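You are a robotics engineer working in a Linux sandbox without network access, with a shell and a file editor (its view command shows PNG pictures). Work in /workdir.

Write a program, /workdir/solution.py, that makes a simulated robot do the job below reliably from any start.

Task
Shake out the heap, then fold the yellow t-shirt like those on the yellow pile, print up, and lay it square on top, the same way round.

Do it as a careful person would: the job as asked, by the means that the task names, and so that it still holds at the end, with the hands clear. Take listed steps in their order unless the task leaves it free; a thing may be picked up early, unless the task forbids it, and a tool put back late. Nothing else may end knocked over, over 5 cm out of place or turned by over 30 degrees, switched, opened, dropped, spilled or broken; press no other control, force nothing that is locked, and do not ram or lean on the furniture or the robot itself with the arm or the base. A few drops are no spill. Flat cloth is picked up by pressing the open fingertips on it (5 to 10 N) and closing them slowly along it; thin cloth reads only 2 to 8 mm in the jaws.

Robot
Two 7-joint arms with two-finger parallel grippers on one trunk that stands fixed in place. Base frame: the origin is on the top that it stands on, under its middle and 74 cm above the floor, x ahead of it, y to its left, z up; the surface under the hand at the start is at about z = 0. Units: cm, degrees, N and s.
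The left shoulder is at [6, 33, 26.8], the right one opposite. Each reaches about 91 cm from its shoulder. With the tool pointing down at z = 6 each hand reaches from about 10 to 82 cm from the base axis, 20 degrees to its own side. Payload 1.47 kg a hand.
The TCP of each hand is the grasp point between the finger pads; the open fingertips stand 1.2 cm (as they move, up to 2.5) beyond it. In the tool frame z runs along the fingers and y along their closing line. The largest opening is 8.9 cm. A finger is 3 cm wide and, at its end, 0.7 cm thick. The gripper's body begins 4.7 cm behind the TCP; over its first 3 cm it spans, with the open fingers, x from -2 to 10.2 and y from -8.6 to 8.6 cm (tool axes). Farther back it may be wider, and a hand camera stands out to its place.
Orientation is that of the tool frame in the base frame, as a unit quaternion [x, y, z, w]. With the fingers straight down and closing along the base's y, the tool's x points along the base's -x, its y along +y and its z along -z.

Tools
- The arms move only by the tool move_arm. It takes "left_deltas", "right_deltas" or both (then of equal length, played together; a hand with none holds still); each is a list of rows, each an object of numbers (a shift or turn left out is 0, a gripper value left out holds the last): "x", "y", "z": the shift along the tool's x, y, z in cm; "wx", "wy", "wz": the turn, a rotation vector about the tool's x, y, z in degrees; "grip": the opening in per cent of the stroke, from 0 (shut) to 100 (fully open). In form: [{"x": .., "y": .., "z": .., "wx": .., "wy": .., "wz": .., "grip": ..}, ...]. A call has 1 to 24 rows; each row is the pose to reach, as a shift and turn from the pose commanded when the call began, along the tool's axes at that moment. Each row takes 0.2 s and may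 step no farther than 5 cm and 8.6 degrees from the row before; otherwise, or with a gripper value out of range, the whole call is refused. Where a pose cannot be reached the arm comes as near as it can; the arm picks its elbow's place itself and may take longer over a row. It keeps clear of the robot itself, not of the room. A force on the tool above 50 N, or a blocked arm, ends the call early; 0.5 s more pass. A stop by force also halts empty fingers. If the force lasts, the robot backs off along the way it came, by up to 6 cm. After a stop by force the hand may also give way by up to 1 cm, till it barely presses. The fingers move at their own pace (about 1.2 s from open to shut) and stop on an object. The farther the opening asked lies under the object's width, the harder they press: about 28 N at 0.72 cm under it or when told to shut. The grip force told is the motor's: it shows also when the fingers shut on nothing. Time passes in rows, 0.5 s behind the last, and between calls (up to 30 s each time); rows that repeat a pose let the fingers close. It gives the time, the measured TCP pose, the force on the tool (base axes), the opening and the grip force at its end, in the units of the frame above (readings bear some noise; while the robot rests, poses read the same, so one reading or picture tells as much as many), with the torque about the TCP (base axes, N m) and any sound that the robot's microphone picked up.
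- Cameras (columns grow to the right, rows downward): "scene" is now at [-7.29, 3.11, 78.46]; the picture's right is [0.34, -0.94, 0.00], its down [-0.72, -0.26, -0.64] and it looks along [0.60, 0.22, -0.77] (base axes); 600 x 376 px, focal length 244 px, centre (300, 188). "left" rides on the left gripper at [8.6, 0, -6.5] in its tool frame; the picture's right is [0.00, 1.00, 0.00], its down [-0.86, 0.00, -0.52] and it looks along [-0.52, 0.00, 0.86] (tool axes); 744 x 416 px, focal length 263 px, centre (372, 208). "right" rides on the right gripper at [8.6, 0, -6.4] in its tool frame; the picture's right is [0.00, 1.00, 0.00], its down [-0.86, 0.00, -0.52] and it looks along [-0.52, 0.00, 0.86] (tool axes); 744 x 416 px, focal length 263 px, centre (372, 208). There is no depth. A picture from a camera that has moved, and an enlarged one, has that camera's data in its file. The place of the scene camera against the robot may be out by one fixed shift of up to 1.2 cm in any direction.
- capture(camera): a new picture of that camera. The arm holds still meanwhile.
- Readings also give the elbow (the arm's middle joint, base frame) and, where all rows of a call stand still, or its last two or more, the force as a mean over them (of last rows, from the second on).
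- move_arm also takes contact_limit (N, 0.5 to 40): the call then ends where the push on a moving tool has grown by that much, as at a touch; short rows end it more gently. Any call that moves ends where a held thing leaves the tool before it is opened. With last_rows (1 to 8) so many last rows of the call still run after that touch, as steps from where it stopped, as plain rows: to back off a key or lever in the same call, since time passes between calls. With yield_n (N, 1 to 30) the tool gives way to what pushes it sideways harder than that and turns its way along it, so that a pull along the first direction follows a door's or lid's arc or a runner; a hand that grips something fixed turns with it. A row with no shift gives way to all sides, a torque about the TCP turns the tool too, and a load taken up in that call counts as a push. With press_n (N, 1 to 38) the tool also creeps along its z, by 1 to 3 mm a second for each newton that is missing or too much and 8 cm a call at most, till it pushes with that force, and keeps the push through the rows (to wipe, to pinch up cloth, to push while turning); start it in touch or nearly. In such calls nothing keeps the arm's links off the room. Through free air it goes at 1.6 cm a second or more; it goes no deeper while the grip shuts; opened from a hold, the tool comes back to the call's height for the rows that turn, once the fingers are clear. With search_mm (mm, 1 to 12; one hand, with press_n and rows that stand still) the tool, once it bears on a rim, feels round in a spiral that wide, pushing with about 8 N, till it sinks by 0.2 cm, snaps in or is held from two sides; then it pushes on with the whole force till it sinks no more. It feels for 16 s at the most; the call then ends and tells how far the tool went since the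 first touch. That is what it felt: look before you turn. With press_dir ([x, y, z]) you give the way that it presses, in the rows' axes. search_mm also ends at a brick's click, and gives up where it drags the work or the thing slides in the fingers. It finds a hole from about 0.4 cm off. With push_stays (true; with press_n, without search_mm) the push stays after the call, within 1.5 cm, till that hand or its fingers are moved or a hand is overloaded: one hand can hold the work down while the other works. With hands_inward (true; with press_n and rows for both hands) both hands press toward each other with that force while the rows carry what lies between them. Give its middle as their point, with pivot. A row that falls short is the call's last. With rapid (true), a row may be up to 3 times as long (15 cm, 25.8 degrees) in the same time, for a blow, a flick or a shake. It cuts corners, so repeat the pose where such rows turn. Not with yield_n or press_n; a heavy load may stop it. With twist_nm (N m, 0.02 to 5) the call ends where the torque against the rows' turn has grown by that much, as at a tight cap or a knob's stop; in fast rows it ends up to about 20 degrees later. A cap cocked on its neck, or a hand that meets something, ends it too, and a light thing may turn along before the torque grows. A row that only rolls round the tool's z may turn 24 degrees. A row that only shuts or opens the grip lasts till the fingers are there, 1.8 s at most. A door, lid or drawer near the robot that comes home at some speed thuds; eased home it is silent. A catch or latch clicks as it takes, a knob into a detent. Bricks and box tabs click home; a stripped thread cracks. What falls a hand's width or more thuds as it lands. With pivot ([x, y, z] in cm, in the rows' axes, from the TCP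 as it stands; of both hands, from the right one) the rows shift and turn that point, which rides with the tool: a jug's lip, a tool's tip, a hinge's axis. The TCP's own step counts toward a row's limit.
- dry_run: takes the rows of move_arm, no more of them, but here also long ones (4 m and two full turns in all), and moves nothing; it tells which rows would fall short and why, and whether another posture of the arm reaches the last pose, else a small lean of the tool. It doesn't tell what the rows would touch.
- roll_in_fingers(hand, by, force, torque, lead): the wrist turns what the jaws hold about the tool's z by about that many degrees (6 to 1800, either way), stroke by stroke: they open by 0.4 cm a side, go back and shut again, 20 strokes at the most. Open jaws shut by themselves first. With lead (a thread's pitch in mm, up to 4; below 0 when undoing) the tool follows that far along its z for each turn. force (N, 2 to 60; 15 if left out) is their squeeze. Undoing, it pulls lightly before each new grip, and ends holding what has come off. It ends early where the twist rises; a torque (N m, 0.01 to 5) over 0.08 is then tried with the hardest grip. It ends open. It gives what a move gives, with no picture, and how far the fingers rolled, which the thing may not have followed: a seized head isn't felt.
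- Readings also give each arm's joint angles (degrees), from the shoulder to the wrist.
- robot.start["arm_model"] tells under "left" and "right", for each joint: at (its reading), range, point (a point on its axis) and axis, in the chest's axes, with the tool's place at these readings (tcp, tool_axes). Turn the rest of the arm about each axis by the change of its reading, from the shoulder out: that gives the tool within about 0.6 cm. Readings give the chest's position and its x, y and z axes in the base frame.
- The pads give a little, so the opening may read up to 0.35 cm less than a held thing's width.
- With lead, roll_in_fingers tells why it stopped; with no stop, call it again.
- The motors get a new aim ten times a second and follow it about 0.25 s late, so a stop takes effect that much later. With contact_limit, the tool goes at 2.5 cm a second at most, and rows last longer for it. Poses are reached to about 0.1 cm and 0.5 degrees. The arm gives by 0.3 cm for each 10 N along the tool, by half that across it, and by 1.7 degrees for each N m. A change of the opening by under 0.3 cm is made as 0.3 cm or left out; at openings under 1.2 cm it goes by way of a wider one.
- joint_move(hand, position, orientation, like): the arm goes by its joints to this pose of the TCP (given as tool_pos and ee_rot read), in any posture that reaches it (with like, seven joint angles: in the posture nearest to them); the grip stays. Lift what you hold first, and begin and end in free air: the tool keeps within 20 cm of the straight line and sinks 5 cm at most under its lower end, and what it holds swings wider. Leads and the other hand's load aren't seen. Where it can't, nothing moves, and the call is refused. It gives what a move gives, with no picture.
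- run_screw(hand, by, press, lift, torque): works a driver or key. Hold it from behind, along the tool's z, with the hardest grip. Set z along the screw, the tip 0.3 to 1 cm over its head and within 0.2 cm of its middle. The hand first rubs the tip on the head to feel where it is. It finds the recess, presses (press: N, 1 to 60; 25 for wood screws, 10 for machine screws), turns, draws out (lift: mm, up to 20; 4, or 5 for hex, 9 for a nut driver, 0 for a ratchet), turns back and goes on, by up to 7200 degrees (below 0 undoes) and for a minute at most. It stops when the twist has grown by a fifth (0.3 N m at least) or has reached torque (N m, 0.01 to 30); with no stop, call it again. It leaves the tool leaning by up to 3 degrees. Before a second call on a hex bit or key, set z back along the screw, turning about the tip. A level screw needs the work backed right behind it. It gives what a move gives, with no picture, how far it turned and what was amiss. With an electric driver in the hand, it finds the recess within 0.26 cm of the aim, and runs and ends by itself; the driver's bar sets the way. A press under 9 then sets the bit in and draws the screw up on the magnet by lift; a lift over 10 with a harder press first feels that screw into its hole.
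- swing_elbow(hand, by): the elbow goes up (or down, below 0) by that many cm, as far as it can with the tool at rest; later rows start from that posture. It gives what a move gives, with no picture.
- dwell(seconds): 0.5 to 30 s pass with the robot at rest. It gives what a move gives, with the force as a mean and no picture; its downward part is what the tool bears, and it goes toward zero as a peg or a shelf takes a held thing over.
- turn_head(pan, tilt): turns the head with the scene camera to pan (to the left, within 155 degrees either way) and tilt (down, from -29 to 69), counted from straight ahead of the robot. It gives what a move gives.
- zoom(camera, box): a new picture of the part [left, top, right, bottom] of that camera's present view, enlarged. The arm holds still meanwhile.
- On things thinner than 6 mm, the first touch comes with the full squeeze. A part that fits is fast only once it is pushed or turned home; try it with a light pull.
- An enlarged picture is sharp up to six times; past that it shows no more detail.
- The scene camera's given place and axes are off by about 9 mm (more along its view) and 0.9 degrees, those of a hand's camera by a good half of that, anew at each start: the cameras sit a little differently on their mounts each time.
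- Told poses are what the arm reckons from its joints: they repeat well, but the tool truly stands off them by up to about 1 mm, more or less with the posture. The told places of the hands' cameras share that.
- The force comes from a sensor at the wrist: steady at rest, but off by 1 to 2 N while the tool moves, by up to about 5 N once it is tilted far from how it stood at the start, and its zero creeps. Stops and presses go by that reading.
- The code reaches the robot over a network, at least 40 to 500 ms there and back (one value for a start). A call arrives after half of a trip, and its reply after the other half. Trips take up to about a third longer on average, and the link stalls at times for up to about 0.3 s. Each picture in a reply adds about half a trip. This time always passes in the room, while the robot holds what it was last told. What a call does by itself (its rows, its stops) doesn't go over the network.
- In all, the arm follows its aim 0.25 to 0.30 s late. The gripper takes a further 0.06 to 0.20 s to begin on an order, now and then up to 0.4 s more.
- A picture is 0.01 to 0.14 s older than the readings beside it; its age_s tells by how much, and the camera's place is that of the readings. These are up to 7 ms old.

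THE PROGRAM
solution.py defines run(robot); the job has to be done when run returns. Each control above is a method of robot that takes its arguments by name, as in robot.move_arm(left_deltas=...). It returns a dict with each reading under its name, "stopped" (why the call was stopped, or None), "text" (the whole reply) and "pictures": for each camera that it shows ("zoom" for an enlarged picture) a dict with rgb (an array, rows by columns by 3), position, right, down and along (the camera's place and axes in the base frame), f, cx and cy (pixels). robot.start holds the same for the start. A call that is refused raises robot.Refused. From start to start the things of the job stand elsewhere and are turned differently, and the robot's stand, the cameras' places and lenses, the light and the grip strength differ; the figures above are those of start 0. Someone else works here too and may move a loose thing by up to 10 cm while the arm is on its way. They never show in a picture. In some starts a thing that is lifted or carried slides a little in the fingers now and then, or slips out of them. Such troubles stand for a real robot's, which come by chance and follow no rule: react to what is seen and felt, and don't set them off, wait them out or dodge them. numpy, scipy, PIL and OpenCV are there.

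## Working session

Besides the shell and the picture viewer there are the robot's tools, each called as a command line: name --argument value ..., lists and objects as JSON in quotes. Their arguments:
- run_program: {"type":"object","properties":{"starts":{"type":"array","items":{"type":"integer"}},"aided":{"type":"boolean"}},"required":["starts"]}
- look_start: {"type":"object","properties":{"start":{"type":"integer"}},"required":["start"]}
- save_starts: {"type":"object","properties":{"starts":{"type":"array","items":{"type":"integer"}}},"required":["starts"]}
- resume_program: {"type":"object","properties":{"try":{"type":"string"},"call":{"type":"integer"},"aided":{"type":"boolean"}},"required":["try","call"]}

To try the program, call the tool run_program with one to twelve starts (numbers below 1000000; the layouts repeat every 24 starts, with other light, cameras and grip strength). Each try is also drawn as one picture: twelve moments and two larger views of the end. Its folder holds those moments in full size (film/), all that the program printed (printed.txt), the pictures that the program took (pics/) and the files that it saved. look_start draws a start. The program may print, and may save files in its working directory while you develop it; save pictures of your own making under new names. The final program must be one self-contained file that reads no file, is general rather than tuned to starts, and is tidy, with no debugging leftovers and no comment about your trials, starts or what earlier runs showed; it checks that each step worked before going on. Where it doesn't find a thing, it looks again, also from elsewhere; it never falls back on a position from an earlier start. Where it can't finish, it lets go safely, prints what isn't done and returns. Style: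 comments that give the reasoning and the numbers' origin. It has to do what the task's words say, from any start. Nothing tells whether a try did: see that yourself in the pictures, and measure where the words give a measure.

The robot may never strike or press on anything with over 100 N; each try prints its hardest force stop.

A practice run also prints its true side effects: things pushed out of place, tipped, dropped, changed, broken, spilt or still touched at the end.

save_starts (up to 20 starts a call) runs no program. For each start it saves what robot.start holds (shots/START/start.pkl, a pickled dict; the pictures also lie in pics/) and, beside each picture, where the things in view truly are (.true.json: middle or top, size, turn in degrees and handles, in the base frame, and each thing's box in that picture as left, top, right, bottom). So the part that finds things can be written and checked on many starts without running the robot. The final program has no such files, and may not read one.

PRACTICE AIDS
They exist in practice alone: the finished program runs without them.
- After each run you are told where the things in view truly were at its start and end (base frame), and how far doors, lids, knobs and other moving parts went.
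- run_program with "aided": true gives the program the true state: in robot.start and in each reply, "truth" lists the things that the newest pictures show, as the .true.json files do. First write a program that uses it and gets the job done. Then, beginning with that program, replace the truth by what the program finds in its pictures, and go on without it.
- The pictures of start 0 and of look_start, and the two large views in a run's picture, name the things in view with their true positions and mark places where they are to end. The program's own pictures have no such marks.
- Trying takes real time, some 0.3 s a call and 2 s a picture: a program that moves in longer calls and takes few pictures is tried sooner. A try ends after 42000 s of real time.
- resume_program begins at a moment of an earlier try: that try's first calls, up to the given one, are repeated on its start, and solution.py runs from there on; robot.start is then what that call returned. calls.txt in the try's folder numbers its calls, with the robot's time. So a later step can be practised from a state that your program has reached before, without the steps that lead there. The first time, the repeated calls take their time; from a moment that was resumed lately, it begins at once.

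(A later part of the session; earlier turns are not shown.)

```bash
cd /workdir; wc -l src/*.py solution.py; ls work | head -100
```

```text
   298 src/a_geo.py
    65 src/b_see.py
   357 src/b_see2.py
   388 src/c_arm.py
   784 src/d_job.py
    73 src/y_log.py
    93 src/z10.py
    64 src/z11.py
    79 src/z14.py
    72 src/z15.py
   108 src/z16.py
    74 src/z17.py
  1892 solution.py
  4347 total
a.png
a1.png
a2.png
a3.png
all.sh
b.png
build.sh
cl
ik.py
kin.py
lib0.py
mk.sh
mock.py
plan.py
rooms.pkl
rooms24.pkl
s0.png
s1.png
sheet.py
states.pkl
t1.py
t10.py
t11.py
t12.py
t13.py
t14.py
t15.py
t16.py
t17.py
t18.py
t19.py
t2.py
t20.py
t21.py
t22.py
t23.py
t24.py
t25.py
t26.py
t27.py
t28.py
t29.py
t3.py
t30.py
t31.py
t32.py
t33.py
t4.py
t40.py
t41.py
t42.py
t43.py
t44.py
t45.py
t46.py
t47.py
t48.py
t49.py
t5.py
t50.py
t51.py
t52.py
t53.py
t54.py
t55.py
t55.txt
t56.py
t57.py
t58.py
t59.py
t6.py
t60.py
t61.py
t62.py
t7.py
t8.py
t9.py
truth24.pkl
view.py
why.sh
```

```bash
cd /workdir; cat src/a_geo.py src/b_see.py
```

```text
"""Shakes out a heaped t-shirt, folds it like those on the pile and lays it on top of them.

The robot looks at the shirt, does the next thing to it, lets go and looks again:
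  1. It shakes the shirt by one tip after another until it has two opposite corners.
  2. It lays the shirt down from its sleeves and then from its hem, which leaves it flat, print up.
  3. It tucks both sides and then the hem half under, so that the print stays on top.
  4. It lays the packet on the pile, smooths it and checks it from two sides.
What does not look or feel right is done again, if need be from the shaking on.
Lengths are in cm, angles in degrees, forces in N and times in s.
"""
from collections import namedtuple
from copy import copy
from itertools import permutations, product

import cv2
import numpy as np
from scipy import ndimage
from scipy.spatial.distance import cdist
from scipy.spatial.transform import Rotation

LEFT, RIGHT = "left", "right"
HANDS = (LEFT, RIGHT)
OTHER = {LEFT: RIGHT, RIGHT: LEFT}
SIDE = {LEFT: 1, RIGHT: -1}
SHOULDER = {LEFT: np.array([6.0, 33.0, 26.8]), RIGHT: np.array([6.0, -33.0, 26.8])}
UP = np.array([0.0, 0.0, 1.0])


class Trouble(Exception):
    """A step did not work; the text says what was seen or felt."""


# ------------------------------------------------------------------ geometry

def vec(*values):
    return np.array(values, float)


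def norm(v):
    return np.linalg.norm(v, axis=-1)


def unit(v):
    v = np.asarray(v, float)
    return v / np.maximum(norm(v), 1e-9)[..., None]


def wrap(angle, half=180.0):
    return (angle + half) % (2 * half) - half


def heading(v):
    return np.degrees(np.arctan2(v[..., 1], v[..., 0]))


def along(angle):
    return np.stack([np.cos(np.radians(angle)), np.sin(np.radians(angle))], -1)


def lattice(first, second):
    return np.stack(np.meshgrid(first, second, indexing="ij"), -1).astype(float)


def at_height(points, z):
    points = np.asarray(points, float)[..., :2]
    return np.concatenate([points, np.broadcast_to(z, points.shape[:-1])[..., None]], -1)


def subdivide(path, parts):
    """Cuts each leg of a path (its last axis but one) into equal parts."""
    t = np.arange(parts)[:, None] / parts
    legs = path[..., :-1, None, :] * (1 - t) + path[..., 1:, None, :] * t
    return np.concatenate([legs.reshape(path.shape[:-2] + (-1, path.shape[-1])), path[..., -1:, :]], -2)


class Frame:
    """A place on the table. Local points are (across, ahead), with an optional height."""

    def __init__(self, origin, angle):
        self.origin, self.angle = np.asarray(origin, float), angle
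        self.axes = np.array([along(angle - 90), along(angle)])

    def world(self, points):
        points = np.array(points, float)
        points[..., :2] = self.origin + points[..., :2] @ self.axes
        return points

    def local(self, points):
        return (np.asarray(points)[..., :2] - self.origin) @ self.axes.T


def bearing(hand, point):
    """The heading from the shoulder. It runs on through the inner side and past the back,
    as the arm goes there between the mast and its own base, away from the walls."""
    inward = -60 * SIDE[hand]
    return inward + wrap(heading(np.asarray(point)[..., :2] - SHOULDER[hand][:2]) - inward)


# A pose is [x, y, z, yaw, lean_x, lean_y]: yaw is the heading of the tool's x (the
# camera's side), lean is the way and the angle by which the fingers leave the vertical.
# Yaw is kept within 180 degrees of the hand's bearing from its shoulder, so that a
# straight blend of two poses never winds the last joint through its stop.

def pose(hand, xy, z, yaw=None, lean=(0.0, 0.0)):
    out = bearing(hand, xy)
    return np.r_[xy[:2], z, out if yaw is None else out + wrap(yaw - out), lean]


def raised(poses, dz):
    return poses + vec(0, 0, dz, 0, 0, 0)


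def shifted(poses, shift):
    return poses + np.r_[shift, 0, 0, 0, 0]


def tool_axes(poses):
    poses = np.asarray(poses)
    tilt = np.stack([poses[..., 5], -poses[..., 4], 0 * poses[..., 4]], -1).reshape(-1, 3)
    c, s = along(poses[..., 3]).reshape(-1, 2).T
    upright = np.array([[c, s, 0 * c], [s, -c, 0 * c], [0 * c, 0 * c, 0 * c - 1]]).transpose(2, 0, 1)
    return (Rotation.from_rotvec(tilt, degrees=True).as_matrix() @ upright).reshape(poses.shape[:-1] + (3, 3))


def pose_of(hand, position, axes, last_joint):
    lean = unit(axes[..., :2, 2]) * np.degrees(np.arccos(np.clip(-axes[..., 2:, 2], -1, 1)))
    x = Rotation.from_rotvec(at_height(lean[..., ::-1] * (-1, 1), 0.0), degrees=True).apply(axes[..., 0].copy())
    about = bearing(hand, position) - last_joint
    return np.concatenate([position, (about + wrap(heading(x) - about))[..., None], lean], -1)


# From arm_model, with the arm straight up: the step to each joint from the one before. The joints
# turn about z and y by turns, and the left arm's readings count the z turns the other way.
JOINT_STEPS = np.array([(0, 0, 0), (0, 0, 0), (0, 0, 0), (5.25, 0, 29.3), (-7.75, 0, 0), (0, 0, 34.3), (-7.6, 0, 0)])
JOINT_RANGE = np.array([(-175, -116, -175, -3, -175, -95, -175), (175, 118, 175, 181, 175, 178, 175)])
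JOINT_SENSE = {LEFT: vec(-1, 1, -1, 1, -1, 1, -1), RIGHT: np.ones(7)}
HAND_LENGTH, WRIST_STEP, WRIST_REACH = 24.6, 7.6, (13.5, 64.0)
# Arm and hand as balls: link, middle in that link's axes, radius. The arm's were laid over its
# pictures; the hand's follow its description, with the jaws half open and the camera at -x.
BALLS = np.array([
    (1, 0, 7, 0, 6), (1, 0, 6, 12, 4.5), (2, 3, 6, 22, 5), (3, 0, 5.5, 0, 5), (3, 0, 0, 0, 5.5),
    (3, 0, -6.5, 0, 5.5), (3, -7.75, -8.5, 7, 5), (3, -7.75, 0, 8, 5.3), (3, -7.75, 0, 18, 5.2), (4, 0, -8, 27.5, 3.8),
    (4, 0, -6.5, 34.3, 4.6), (5, 0, 0, 0, 4.8), (6, 0, 0, -4.5, 4.5), (6, 0, 0, 6, 5),
    (6, 0, 2, 14.6, 4), (6, 0, -2, 14.6, 4), (6, 0, 4.2, 19.1, 2.4), (6, 0, -4.2, 19.1, 2.4), (6, 0, 2, 25.4, 1.5),
    (6, 0, -2, 25.4, 1.5), (6, -8.6, 0, 17.6, 2.4), (6, -5.5, 0, 12.6, 2.2), (6, 5.5, 0, 11.6, 2.6)])
LINK, RADII = BALLS[:, 0].astype(int), BALLS[:, 4]


def links(hand, joints):
    """The places and axes of the seven links."""
    place, axes = SHOULDER[hand], np.eye(3)
    places, frames = [], []
    for k, step in enumerate(JOINT_STEPS):
        c, s = np.moveaxis(along(joints[..., k]), -1, 0)
        a, b = (2, 0) if k % 2 else (0, 1)
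        turn = np.zeros(c.shape + (3, 3)) + np.eye(3)
        turn[..., a, a], turn[..., a, b], turn[..., b, a], turn[..., b, b] = c, -s, s, c
        place, axes = place + axes @ step, axes @ turn
        places.append(np.broadcast_to(place, c.shape + (3,)))
        frames.append(axes)
    return np.stack(places, -2), np.stack(frames, -3)


def tcp_of(hand, joints):
    places, frames = links(hand, joints)
    return places[..., 6, :] + HAND_LENGTH * frames[..., 6, :, 2]


def poses_of(hand, joints):
    axes = links(hand, joints)[1][..., 6, :, :] * (-1, -1, 1)
    return pose_of(hand, tcp_of(hand, joints), axes, joints[..., 6])


def approach(hand, joints, poses, times, moving=np.ones(7)):
    """Steps the joints toward the poses by the least motion, which is how the robot does it."""
    goal = tool_axes(poses) * (-1, -1, 1)
    for _ in range(times):
        places, frames = links(hand, joints)
        pivots = np.where(np.arange(7)[:, None] % 2, frames[..., 1], frames[..., 2])
        tcp = places[..., 6, :] + HAND_LENGTH * pivots[..., 6, :]
        rates = np.concatenate([np.cross(pivots, tcp[..., None, :] - places) / 100, pivots], -1) * moving[:, None]
        miss = np.concatenate([(poses[..., :3] - tcp) / 100, np.cross(frames[..., 6, :, :], goal, axis=-2).sum(-1) / 2], -1)
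        step = rates @ np.linalg.solve(np.swapaxes(rates, -1, -2) @ rates + 1e-4 * np.eye(6), miss[..., None])
        step = np.degrees(step[..., 0])
        joints = joints + step / np.maximum(abs(step).max(-1, keepdims=True) / 35, 1)
    return joints


def elbow_up(hand, poses):
    """The joints that give these poses with the elbow as high as the first joint's stop allows."""
    out = bearing(hand, poses)
    guess = np.stack(np.broadcast_arrays(out, 0, 0, 110, 0, 70, out - poses[..., 3]), -1)
    joints = approach(hand, guess, poses, 6, vec(1, 1, 0, 1, 1, 1, 1))
    excess = joints[..., :1] - np.clip(joints[..., :1], -156, 156)
    if excess.any():
        joints = approach(hand, joints + excess * vec(-1, 0, 1, 0, 0, 0, 0), poses, 3, vec(0, 1, 1, 1, 1, 1, 1))
    return joints


def joints_along(hand, paths, joints=None):
    """The joints at each pose of the paths, setting out from given ones or with the elbow up."""
    joints = elbow_up(hand, paths[..., 0, :]) if joints is None else np.broadcast_to(joints, paths.shape[:-2] + (7,))
    found = []
    for poses in np.moveaxis(paths, -2, 0):
        joints = approach(hand, joints, poses, 2)
        found.append(joints)
    return np.stack(found, -2)


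def balls_of(hand, joints):
    places, frames = links(hand, joints)
    return places[..., LINK, :] + np.einsum("...bij,bj->...bi", frames[..., LINK, :, :], BALLS[:, 1:4])


def within_reach(hand, poses):
    """Leans the tool from or toward the shoulder as little as brings the wrist into reach."""
    leans = np.array(sorted(range(-20, 51, 5), key=abs), float)
    tries = np.repeat(poses[..., None, :], len(leans), -2)
    tries[..., 4:] += along(bearing(hand, poses))[..., None, :] * leans[:, None]
    lean = np.radians(norm(tries[..., 4:]))[..., None]
    fingers = np.concatenate([unit(tries[..., 4:]) * np.sin(lean), -np.cos(lean)], -1)
    flange = tries[..., :3] - HAND_LENGTH * fingers
    side = at_height(along(bearing(hand, flange) + 90), 0.0)
    span = norm(flange - WRIST_STEP * unit(np.cross(fingers, side)) - SHOULDER[hand])
    # A wrist right over the shoulder would spin the first joint, so 10 cm are kept from there.
    margin = np.min([span - WRIST_REACH[0], WRIST_REACH[1] - span, norm(flange[..., :2] - SHOULDER[hand][:2]) - 10], 0)
    first = np.argmax(np.minimum(margin, 3), -1)
    return np.take_along_axis(tries, first[..., None, None], -2)[..., 0, :]


def gaps_between(left_joints, right_joints):
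    """The least gap between the arms, for each pairing of a left path with a right one."""
    a = np.moveaxis(balls_of(LEFT, left_joints), 1, 0).astype(np.float32)
    b = np.moveaxis(balls_of(RIGHT, right_joints), 1, 0).astype(np.float32)
    a, b = a.reshape(len(a), -1, 3), b.reshape(len(b), -1, 3)
    squares = (a * a).sum(-1)[:, :, None] + (b * b).sum(-1)[:, None] - 2 * a @ b.transpose(0, 2, 1)
    nearest = np.sqrt(np.maximum(squares.min(0), 0)).reshape(len(left_joints), len(RADII), len(right_joints), -1)
    return (nearest - RADII[:, None, None] - RADII).min((1, 3))


def post_gap(points, centre, radius, top):
    aside, above = norm(points[..., :2] - centre[:2]) - radius, points[..., 2] - top
    return np.hypot(np.maximum(aside, 0), np.maximum(above, 0)) + np.minimum(np.maximum(aside, above), 0)


class Room:
    """The table top as a rectangle: u runs to the long wall, v along it to the open end."""

    # Triangulated in the pictures: the walls stand 1 cm behind the top, and the window sill
    # juts 5 cm over it, 15 to 19 cm up, along the last 31 cm before the open end.
    WALL_GAP, SILL_DEPTH, SILL_LENGTH, SILL_Z = 1.0, 5.0, 31.0, (15.0, 19.0)

    def __init__(self, angle, low, high):
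        self.angle, self.low, self.high = angle, vec(*low), vec(*high)
        self.doubt = 1.0  # how much nearer than measured the walls may be
        self.axes = np.array([along(angle), along(angle + 90)])

    def inside(self, points):
        """How far points are from the nearest edge of the top (negative: beyond it)."""
        uv = np.asarray(points)[..., :2] @ self.axes.T
        return np.minimum(uv - self.low, self.high - uv).min(-1)

    def free(self, points):
        """How far table points are from an edge and from the feet of the robot."""
        feet = [norm(points[..., :2] - SHOULDER[h][:2]) - 6.5 for h in HANDS]
        return np.min(feet + [norm(points[..., :2] - vec(2, 0)) - 6, self.inside(points)], 0)

    def gaps(self, points):
        """How far points are from the walls and the sill."""
        u, v = np.moveaxis(points[..., :2] @ self.axes.T, -1, 0)
        z = points[..., 2]
        sill = norm(np.maximum(np.stack([self.high[0] - self.SILL_DEPTH - u, self.high[1] - self.SILL_LENGTH - v,
                                         np.maximum(self.SILL_Z[0] - z, z - self.SILL_Z[1])], -1), 0))
        return np.min([self.high[0] + self.WALL_GAP - u, v - self.low[1] + self.WALL_GAP, sill + self.WALL_GAP], 0) - self.doubt

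    def clearance(self, hand, poses, joints, load=()):
        """The least room that hand and arm have, the ends of reach and of the joints included.
        A load is a set of balls (across the jaws, depth under the fingertips, radius)."""
        balls, (places, frames) = balls_of(hand, joints), links(hand, joints)
        tcp = places[..., 6, :] + HAND_LENGTH * frames[..., 6, :, 2]
        radii = RADII
        for across, depth, radius in load:
            ball = tcp + 3 * frames[..., 6, :, 2] + across * unit(np.cross(frames[..., 6, :, 1], UP)) - depth * UP
            balls, radii = np.concatenate([balls, ball[..., None, :]], -2), np.r_[radii, radius]
        own = np.where(np.r_[LINK == 6, np.ones(len(load))], post_gap(balls, SHOULDER[hand], 6, 33), 99)
        robot = np.min([own, post_gap(balls, SHOULDER[OTHER[hand]], 8, 36),
                        post_gap(balls, vec(0, 0), 2.5, 90), post_gap(balls, vec(3, 0), 4.5, 10)], 0) - radii
        stops = np.minimum(joints - JOINT_RANGE[0], JOINT_RANGE[1] - joints).min(-1)
        # With the wrist straight two joints line up, and the arm may wind itself round them.
        guarded = np.min([robot[..., :len(RADII)].min(-1), WRIST_REACH[1] - norm(places[..., 5, :] - SHOULDER[hand]),
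                          8 - 4 * norm(tcp - poses[..., :3]), stops / 3 - 1, joints[..., 5] / 3 - 1], 0)
        # The robot itself keeps within these bounds, so a near miss counts for less than at a wall.
        table = 2 * (balls[..., :len(RADII), 2] - RADII)[..., RADII > 2].min(-1)
        return np.min([(self.gaps(balls) - radii).min(-1), table, robot[..., len(RADII):].min(-1, initial=99),
                       np.maximum(guarded, guarded / 4)], 0)

    def clearance_at(self, hand, poses):
        return self.clearance(hand, poses, elbow_up(hand, poses))


# -------------------------------------------------------------------- vision

def project(picture, points):
    d = np.asarray(points, float) - picture["position"]
    depth = np.maximum(d @ picture["along"], 1e-3)
    return np.stack([picture["cx"] + picture["f"] * (d @ picture["right"]) / depth,
                     picture["cy"] + picture["f"] * (d @ picture["down"]) / depth], -1)


def unproject(picture, pixels, z):
    pixels = np.asarray(pixels, float)
    ray = picture["along"] + ((pixels[..., :1] - picture["cx"]) * picture["right"]
                              + (pixels[..., 1:] - picture["cy"]) * picture["down"]) / picture["f"]
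    return picture["position"] + ray * (z - picture["position"][2]) / np.minimum(ray[..., 2:], -1e-3)


def log_colour(picture, blur=0.8):
    """Logarithms of red, green and blue: their differences depend little on light and shade."""
    return np.moveaxis(np.log(cv2.GaussianBlur(picture["rgb"].astype(np.float32), (0, 0), blur) + 4), -1, 0)


def sample(picture, layer, points, outside=np.nan):
    """Values of a per-pixel layer where the picture shows a grid of points."""
    pixels = (project(picture, points) - 0.5).astype(np.float32)
    return cv2.remap(layer.astype(np.float32), pixels[..., 0], pixels[..., 1], cv2.INTER_LINEAR,
                     borderValue=outside)


TABLE_SIZE = (80, 120)  # measured in plan views of the top


def find_room(pictures):
    """Fits the table's rectangle. Walls and floor are both warmer in colour than the grey top,
    so red over blue steps up across each of its edges, by 0.06 at the least."""
    ticks = np.arange(-110.0, 110.5)
    grid = np.stack(np.meshgrid(ticks, ticks, [0.0], indexing="ij"), -1)[:, :, 0]
    slopes = []
    for picture in pictures:
        red, _, blue = log_colour(picture, 1.0)
        warmth = cv2.GaussianBlur(sample(picture, red - blue, grid), (5, 5), 1.0)
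        slope = np.nan_to_num(np.stack(np.gradient(warmth), -1))
        # Capped, so that the length of an edge counts and not its contrast.
        slopes.append(slope / np.maximum(norm(slope), 0.02)[..., None])
    slope = np.sum(slopes, 0).astype(np.float32)
    middle = len(ticks) // 2

    def fit(angle):
        turn = cv2.getRotationMatrix2D((middle, middle), -angle, 1)
        turned = cv2.warpAffine(slope, turn, slope.shape[:2]) @ np.array([along(angle), along(angle + 90)]).T
        steps = turned * (abs(turned) > 0.9 * norm(turned)[..., None])
        score = 0
        for k in (0, 1):
            # Sum along each side, for every place of the rectangle's low corner.
            sums = np.cumsum(steps[..., k], 1 - k)
            (a, b), size = np.ogrid[middle - 45:middle, middle - 95:middle - 30], TABLE_SIZE
            sides = sums[a + size[0], b + size[1]] - sums[a + size[0], b] - sums[a, b + size[1]] + sums[a, b]
            score = score + sides
        i, j = np.unravel_index(np.argmax(score), score.shape)
        return score[i, j], angle, vec(i - 45, j - 95)

    _, angle, _ = max((fit(a) for a in np.arange(-66, 24, 3.0)), key=lambda f: f[0])
    _, angle, low = max((fit(a) for a in angle + np.arange(-2, 2.1, 0.5)), key=lambda f: f[0])
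    return Room(angle, low, low + TABLE_SIZE)
```

```bash
cd /workdir; cat src/b_see2.py
```

```text
def yellow_mask(picture):
    """Green squared over red times blue is e^0.55 on the shirts and about e^0.06 on the table."""
    red, green, blue = log_colour(picture)
    mask = (2 * green - red - blue > 0.3) & (red - green > -0.6) & (green > np.log(22))
    return cv2.morphologyEx(mask.astype(np.uint8), cv2.MORPH_OPEN, np.ones((3, 3), np.uint8))


def other_things(picture, room):
    """Table points covered by something strongly coloured that is not yellow."""
    red, green, blue = log_colour(picture, 1.5)
    grid = at_height(lattice(np.arange(-60, 90, 2), np.arange(-90, 70, 2)), 1.5)
    tint = sample(picture, np.where(green > np.log(18), red + blue - 2 * green, 0), grid, 0)
    return grid[ndimage.binary_opening((tint > 0.3) & (room.inside(grid) > 2), np.ones((2, 2)))][:, :2]


def resample(outline, step):
    closed = np.r_[outline, outline[:1]]
    run = np.r_[0, np.cumsum(norm(np.diff(closed, axis=0)))]
    return np.stack([np.interp(np.arange(0, run[-1], step), run, c) for c in closed.T], -1)


NUDGES = np.array(list(product((0, -1, 1), repeat=3))) * (1, 1, 3)


def laid_out(places, points):
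    """Local points in each of many frames, given as (x, y, angle)."""
    return places[:, None, :2] + points @ np.stack([along(places[:, 2] - 90), along(places[:, 2])], 1)


def best_place(misfit, places):
    """Improves guesses of (x, y, angle) in ever smaller steps; gives the best with its misfit."""
    for step in (1.5, 1.5, 1, 1, 0.5, 0.5, 0.25, 0.25, 0.12):
        tries = places[:, None] + step * NUDGES
        places = tries[np.arange(len(tries)), misfit(tries.reshape(-1, 3)).reshape(len(tries), -1).argmin(1)]
    misfits = misfit(places)
    return misfits.min(), places[misfits.argmin()]


class Shape:
    """An area in plan view."""

    CELL, STEP, MARGIN = 0.25, 0.3, 20.0

    def __init__(self, corners):
        self.outline = resample(corners, self.STEP)
        self.low = self.outline.min(0) - self.MARGIN
        self.mask = np.zeros(((np.ptp(self.outline, axis=0) + 2 * self.MARGIN) / self.CELL).astype(int), np.uint8)
        cv2.fillPoly(self.mask, [np.round((self.outline - self.low)[:, ::-1] / self.CELL * 16).astype(np.int32)], 1, shift=4)
        self.points = self.low + np.argwhere(self.mask) * self.CELL
        self.area, self.centre = len(self.points) * self.CELL ** 2, self.points.mean(0)
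        inner, outer = (cv2.distanceTransform(m, cv2.DIST_L2, 5) for m in (self.mask, 1 - self.mask))
        self.distance = (outer - inner) * self.CELL

    def outside(self, points):
        """How far points lie outside the rim (negative: inside)."""
        cells = np.moveaxis((np.asarray(points) - self.low) / self.CELL, -1, 0)
        return ndimage.map_coordinates(self.distance, cells.reshape(2, -1), order=1, mode="nearest").reshape(cells.shape[1:])

    def covers(self, points):
        return (self.outside(points) < 0).astype(float)

    def inward(self, points, radius=3.0):
        """The way into the cloth from rim points, and the share of a disc round them that is
        cloth: a half on a straight edge, a quarter at a square corner."""
        disc = lattice(*[np.linspace(-radius, radius, 16)] * 2).reshape(-1, 2)
        disc = disc[norm(disc) < radius]
        inside = self.covers(np.asarray(points)[..., None, :] + disc)
        return unit(inside @ disc), inside.mean(-1)

    def tips(self):
        """The rim's outward corners, the sharpest first."""
        share = ndimage.gaussian_filter1d(self.inward(self.outline)[1], 1.0, mode="wrap")
        found = np.flatnonzero((share <= ndimage.minimum_filter1d(share, 21, mode="wrap")) & (share < 0.41))
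        return self.outline[found[np.argsort(share[found])]]

    def farthest(self, measure):
        """The rim point with the greatest measure; a corner counts up to 3 cm more than an edge."""
        return self.outline[np.argmax(measure(self.outline) - 12 * self.inward(self.outline)[1])]

    def ends(self):
        first = self.farthest(lambda p: norm(p[:, None] - p[::5]).max(1))
        return first, self.farthest(lambda p: norm(p - first))

    def settle(self, frames, points):
        """From the best of some guesses, the frame that puts its local points on the rim."""
        places = np.array([(*frame.origin, frame.angle) for frame in frames])
        _, place = best_place(lambda tries: np.minimum(abs(self.outside(laid_out(tries, points))), 2).mean(-1), places)
        return Frame(place[:2], place[2])

    def rim_from(self, frame, start, way):
        """The last cloth on the way out from a point, all in a frame."""
        ray = start + np.arange(0, 30, 0.1)[:, None] * way
        return ray[np.flatnonzero(np.r_[True, self.outside(frame.world(ray[1:])) < 0])[-1]]

    def box(self):
        """The tightest rectangle: middle, sides, heading of the first side, share that is cloth."""
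        middle, sides, angle = cv2.minAreaRect(self.outline.astype(np.float32))
        return vec(*middle), vec(*sides), angle, self.area / max(np.prod(sides), 1)


class Patch(Shape):
    """A yellow area of a picture, taken to lie at a given height."""

    def __init__(self, picture, contour, z):
        super().__init__(unproject(picture, contour + 0.5, z)[:, :2])
        self.picture, self.z = picture, z
        height, width = picture["rgb"].shape[:2]
        self.cut = bool((contour < 2).any() or (contour > (width - 3, height - 3)).any())

    def printed(self):
        """The points that show the green print: red is below green there, well above on yellow."""
        red, green, _ = log_colour(self.picture)
        points = self.points[ndimage.binary_erosion(self.mask, iterations=4)[self.mask > 0]]
        hue = sample(self.picture, red - green, at_height(points, self.z)[:, None, :][::2], 9)[:, 0]
        return points[::2][hue < np.median(hue) - 0.28]

    def ripple(self, front):
        """By what share the light varies over 0.5 to 2 cm, as it does at wrinkles. front is a frame
        at the print's middle, headed for the collar; print, collar, seams and rim are left out."""
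        grid = self.low + self.CELL * lattice(*map(np.arange, self.mask.shape))
        x, y = np.moveaxis(front.local(grid), -1, 0)
        plain = (self.distance < -2.8) & (np.hypot(x, y) > 6.8) & (np.hypot(x, y - 14) > 9) & ((abs(x) < 10.5) | (y < -6))
        light = sample(self.picture, log_colour(self.picture, 1.0)[0], at_height(grid, self.z), 0)
        fine, coarse = (ndimage.gaussian_filter(light * plain, cells)[plain] / ndimage.gaussian_filter(1.0 * plain, cells)[plain]
                        for cells in (2, 7))
        return np.percentile(np.r_[abs(fine - coarse), 0], 95)


def patches(picture, room, z):
    """The yellow areas on the table, the largest first."""
    found = []
    for contour in cv2.findContours(yellow_mask(picture), cv2.RETR_EXTERNAL, cv2.CHAIN_APPROX_NONE)[0]:
        points = unproject(picture, contour[:, 0] + 0.5, z)[:, :2]
        if len(points) > 30 and np.mean(room.inside(points) > -3) > 0.7 and np.ptp(points, axis=0).max() < 120:
            if cv2.contourArea(points.astype(np.float32)) > 25:
                found.append(Patch(picture, contour[:, 0], z))
    return sorted(found, key=lambda patch: -patch.area)


def realign(patch, picture, point, near=9.0):
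    """How far the cloth round a point lies from where the patch has it, as a hand camera sees
    it from near, and the share of that view which then agrees."""
    slack, cell = 6.5, Patch.CELL
    ticks = np.arange(-near, near + 0.01, cell)
    layer = 2.0 * yellow_mask(picture) - 1
    layer[int(picture["cy"] + 0.15 * picture["f"]):] = 0  # the open fingers stand below this row
    seen = sample(picture, layer, at_height(point + lattice(ticks, ticks), patch.z), 0)
    ticks = np.arange(-near - slack, near + slack + 0.01, cell)
    expected = (2 * patch.covers(point + lattice(ticks, ticks)) - 1).astype(np.float32)
    match = cv2.matchTemplate(expected, seen, cv2.TM_CCORR) / max(abs(seen).sum(), 1)
    shifts = lattice(*[np.linspace(slack, -slack, len(match))] * 2)
    best = np.unravel_index(np.argmax(match - (norm(shifts) / near) ** 2 / 8), match.shape)
    return shifts[best], (1 + match[best]) / 2


FULL_PRINT = 60  # points of Patch.printed; the whole print gives about 130
# Weave and grain give a ripple of 0.02. A packet's rounded top adds as much again.
FLAT_RIPPLE, PACKET_RIPPLE = 0.033, 0.075
SQUARE = 0.83  # the least share of its box that a square packet fills; the pile's shirts fill 0.92
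OFF_MIDDLE = 2.3  # how far to the side the print, and the collar with it, may lie


class Packet(Frame):
    """A folded shirt: its middle, its heading toward the collar, its width and length."""

    def __init__(self, patch):
        middle, sides, angle, self.fill = patch.box()
        green = patch.printed()
        if patch.cut or len(green) < FULL_PRINT:
            raise Trouble("no whole folded shirt with a print is in view")
        # The print lies nearer to the fold than to the collar.
        quarter = int(np.round((heading(middle - green.mean(0)) - angle) / 90))
        super().__init__(middle, wrap(angle + 90 * quarter))
        self.length, self.width = sides[quarter % 2], sides[1 - quarter % 2]
        self.patch = patch
        # A box would follow one side if the sides are not parallel, so the middle line is fitted.
        ys = np.linspace(-0.36, 0.3, 6) * self.length
        for _ in range(2):
            edges = np.array([[patch.rim_from(self, vec(0, y), vec(k, 0))[0] for k in (-1, 1)] for y in ys])
            slope, x = np.polyfit(ys, edges.mean(1), 1)
            super().__init__(self.world((x, 0)), self.angle - np.degrees(np.arctan(slope)))
        edge = np.mean([patch.rim_from(self, vec(x, 0), vec(0, -1))[1] for x in (-2, 0, 2)])
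        self.fold, self.front = Frame(self.world((0, edge)), self.angle), Frame(np.median(green, 0), self.angle)

    def flaw(self):
        """Why it could not lie neatly on the pile, or None. Its thickness makes it look 1 cm
        longer than it will lie there, and may shift its print by 0.5 cm."""
        if not (15.8 < self.width < 21.3 and 21.3 < self.length < 27):
            return f"it measures {self.width:.0f} by {self.length:.0f} cm"
        if self.fill < SQUARE:
            return "it is not square"
        if abs(self.local(self.front.origin)[0]) > OFF_MIDDLE + 0.5:
            return "its collar is not in the middle"
        return "it is wrinkled" if self.patch.ripple(self.front) > PACKET_RIPPLE else None


# The open shirt, measured in plan views, in cm from the middle of its hem.
HEM_CORNER, ARMPIT, CUFF, SLEEVE_TIP = vec(15.3, 0), vec(15.6, 26.4), vec(19.2, 25.3), vec(24.2, 33)
SHOULDER_END, COLLAR, LENGTH, PRINT_MIDDLE = vec(14, 39.7), vec(6.6, 42.7), 43.7, vec(0, 29)
HALF_PATTERN = np.array([HEM_CORNER, ARMPIT, CUFF, SLEEVE_TIP, SHOULDER_END, COLLAR, (5.2, LENGTH), (2.5, 42.2)])
PATTERN = Shape(np.r_[HALF_PATTERN, HALF_PATTERN[::-1] * (-1, 1)])


class Shirt(Frame):
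    """The pattern laid on a patch, open or doubled over along one straight edge of the patch,
    as a shirt lies after it was put down from two hands. The frame is that of the collar's side.
    misfit is the mean distance between the two rims."""

    def __init__(self, patch):
        self.patch, self.green = patch, patch.printed()
        hull = cv2.approxPolyDP(cv2.convexHull(patch.outline.astype(np.float32)), 1.2, True)[:, 0].astype(float)
        edges = sorted(zip(hull, np.roll(hull, 1, 0)), key=lambda edge: -norm(edge[0] - edge[1]))[:2]
        fits = [self.fit(*edge, lost) for edge in edges for lost in (0, 3)] + [self.fit(*edges[0], 6)]
        self.misfit, (x, y, angle), self.crease = min(fits, key=lambda fit: fit[0])
        super().__init__(vec(x, y) - PATTERN.centre[1] * along(angle), angle)
        if self.crease.local(self.world((0, LENGTH)))[1] < 0:
            super().__init__(self.crease.world(self.crease.local(self.origin) * (1, -1)), wrap(2 * self.crease.angle - 180 - angle))

    def fit(self, a, b, lost):
        """lost is the width of cloth, on each side of the crease, that is rolled up in it."""
        patch = self.patch
        crease = Frame(a, heading(b - a) + 90)
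        crease = Frame(a, crease.angle + 180 * (crease.local(patch.centre)[1] < 0))
        rim = patch.outline[::6]
        rim = rim[crease.local(rim)[:, 1] > 1.5]
        crease = Frame(crease.world((0, -lost)), crease.angle)
        rims = np.array([rim, crease.world(crease.local(rim) * (1, -1))])
        pattern = np.r_[PATTERN.outline[::7], [PRINT_MIDDLE]] - PATTERN.centre

        def misfit(places):
            axes = np.stack([along(places[:, 2] - 90), along(places[:, 2])], 1)
            laid = crease.local(laid_out(places, pattern))
            laid[..., 1] = np.maximum(abs(laid[..., 1]), lost)
            laid = crease.world(laid)
            over = np.clip(patch.outside(laid), 0, 5).mean(-1) + lost / 10
            if len(self.green) > 20:
                over += 0.2 * np.clip(norm(laid[:, -1] - np.median(self.green, 0)) - 3.5, 0, 6)
            local = (rims[:, None] - places[:, None, :2]) @ axes.transpose(0, 2, 1) + PATTERN.centre
            return over + np.minimum(abs(PATTERN.outside(local).min(0)), 5).mean(-1)

        # The shirt's middle lies near the patch, or up to half its depth nearer to the crease.
        x, y = crease.local(patch.centre)
        middles = crease.world(lattice(x + np.arange(-9, 9.1, 3), np.arange(-1, y + 4, 3)).reshape(-1, 2))
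        places = np.array([(*middle, angle) for middle in middles for angle in range(0, 360, 10)])
        return *best_place(misfit, places[np.argsort(misfit(places))[:12]]), crease

    def placed(self, points):
        """Where points of the pattern lie, those beyond the crease doubled back."""
        laid = self.crease.local(self.world(points))
        laid[..., 1] = abs(laid[..., 1])
        return self.crease.world(laid)

    def lies_free(self, point):
        """Whether no other part lies on or under a point of the pattern."""
        mirrored = self.crease.world(self.crease.local(self.world(point)) * (1, -1))
        return PATTERN.outside(self.local(mirrored)) > 2.5

    def top_grips(self):
        """A point of the rim on each side of the collar, as far out on the sleeve as lies free,
        and how far they are apart on the open shirt; None if a side has no such point."""
        rim, grips, span = self.patch.outline, [], 0.0
        corners = self.patch.inward(rim)[1]
        for k in (1, -1):
            edge = np.linspace(SLEEVE_TIP, SHOULDER_END, 4) * (k, 1)
            depths = self.crease.local(self.world(np.r_[edge, [CUFF * (k, 1)]]))[:, 1]
            if depths.min() < 4 and depths.max() > -4:
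                # The crease runs out through this sleeve, so the shirt ends there in a point.
                way = self.crease.axes[0] * np.sign((self.placed(edge[1]) - self.patch.centre) @ self.crease.axes[0])
                at_collar = norm(rim - self.placed(COLLAR * (k, 1))) < 4.5
                grip = rim[np.argmax(rim @ way - 12 * corners - norm(rim - self.placed(edge[0])) / 3 - 9 * at_collar)]
                point = edge[np.argmin(norm(self.placed(edge) - grip))]
            else:
                point = next((p for p in edge if self.lies_free(p)), None)
                if point is None:
                    return None
                grip = rim[np.argmin(norm(rim - self.placed(point)) + 20 * corners * (abs(point[0]) == SLEEVE_TIP[0]))]
            if norm(grip - self.placed(point)) > 8:
                return None
            grips.append(grip)
            span += abs(point[0])
        return grips, span

    def free_corner(self, point):
        """Where a corner of the pattern can be pinched with no other part on or under it, or None."""
        place = self.crease.local(self.world(point))
        rim = self.patch.outline[norm(self.patch.outline - self.placed(point)) < 5]
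        if len(rim) and (abs(place[1]) < 5 or self.lies_free(point)):
            shares = self.patch.inward(rim)[1]
            if shares.min() < 0.42:
                return rim[np.argmin(shares + norm(rim - self.placed(point)) / 60)]
        return None


# The hem and 12 cm of each side, which is short of where a sleeve may lie.
LOWER_BODY = np.r_[np.c_[np.linspace(-1, 1, 21) * HEM_CORNER[0], np.zeros(21)],
                   lattice(vec(-1, 1) * HEM_CORNER[0], np.arange(1.5, 12.1, 1.5)).reshape(-1, 2)]


def find_hem(patch):
    """The shirt's frame, if its hem lies straight between two square corners; otherwise None."""
    found = []
    for tip, k in product(patch.tips(), (1, -1)):
        angle = heading(patch.inward(tip, 7.0)[0]) - 45 * k
        frame = patch.settle([Frame(tip - k * HEM_CORNER[0] * along(angle - 90), angle)], LOWER_BODY)
        rim = frame.local(patch.outline)
        gaps = np.r_[patch.outside(frame.world(LOWER_BODY)), PATTERN.outside(rim[rim[:, 1] < 11])]
        if frame.local(patch.centre)[1] > 14 and patch.area > 900:
            found.append((abs(gaps).max(), frame))
    misfit, frame = min(found, key=lambda fit: fit[0], default=(9, None))
    return frame if misfit < 2.8 else None


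def crease_x(y):
    """Where the sides are folded. Hanging for the fold across and for the carry widens the collar
    end by about 2 cm, and the pile is 18.3 cm wide. At the shirt's middle the flaps just meet, so that
    one hand can hold them both. The hem end, which comes to lie underneath, is narrower."""
    return np.interp(y, (0, LENGTH), (7.3, 8.0))


def outline_after(sides):
    """The rim of the shirt with these sides folded in, without the sleeve of an open side."""
    x, y = PATTERN.outline[::5].T
    folded = np.isin(np.sign(x), sides)
    limit = np.where(folded, crease_x(y), 99)
    return np.c_[np.clip(x, -limit, limit), y][folded | (abs(x) < 11) | (y < 20)]


class FaceUp(Frame):
    """The shirt lying print up, with none, one or both of its sides folded under.
    open_sides are those still to be folded. It is straight if it can be folded as it lies,
    and smooth if, besides, it has no wrinkle and no rolled end that would be folded in."""

    def __init__(self, patch):
        self.patch, green, fits = patch, patch.printed(), []
        middle = np.median(green, 0) if len(green) else patch.centre
        guesses = np.array([(*middle, angle) for angle in range(0, 360, 6)])
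        for sides in ((), (1,), (-1,), (1, -1)):
            points = outline_after(sides) - PRINT_MIDDLE

            def misfit(places):
                return np.minimum(abs(patch.outside(laid_out(places, points))), 2).mean(-1)

            fits.append(best_place(misfit, guesses[np.argsort(misfit(guesses))[:3]]))
        self.misfit, (x, y, angle) = min(fits, key=lambda fit: fit[0])
        super().__init__(vec(x, y) - PRINT_MIDDLE[1] * along(angle), wrap(angle))
        x, y = self.local(patch.outline).T
        self.open_sides = [k for k in (1, -1) if (k * x).max() > 10.5]
        self.neck = y[abs(x) < 8].max(initial=0)
        strip = outline_after((1, -1))
        gaps, ends = patch.outside(self.world(strip)), abs(strip[:, 0]) < 6
        aside, ahead = abs(self.local(middle) - PRINT_MIDDLE)
        print_in_place = len(green) >= FULL_PRINT and aside < OFF_MIDDLE and ahead < 3
        whole = abs(gaps[ends]).max() < 2.8 and gaps[abs(strip[:, 1] - 20) < 18].max() < 1.8
        self.straight = print_in_place and whole and self.misfit < 0.85
        self.smooth = self.neck > LENGTH - 1.2 and patch.ripple(Frame(middle, angle)) < FLAT_RIPPLE
```

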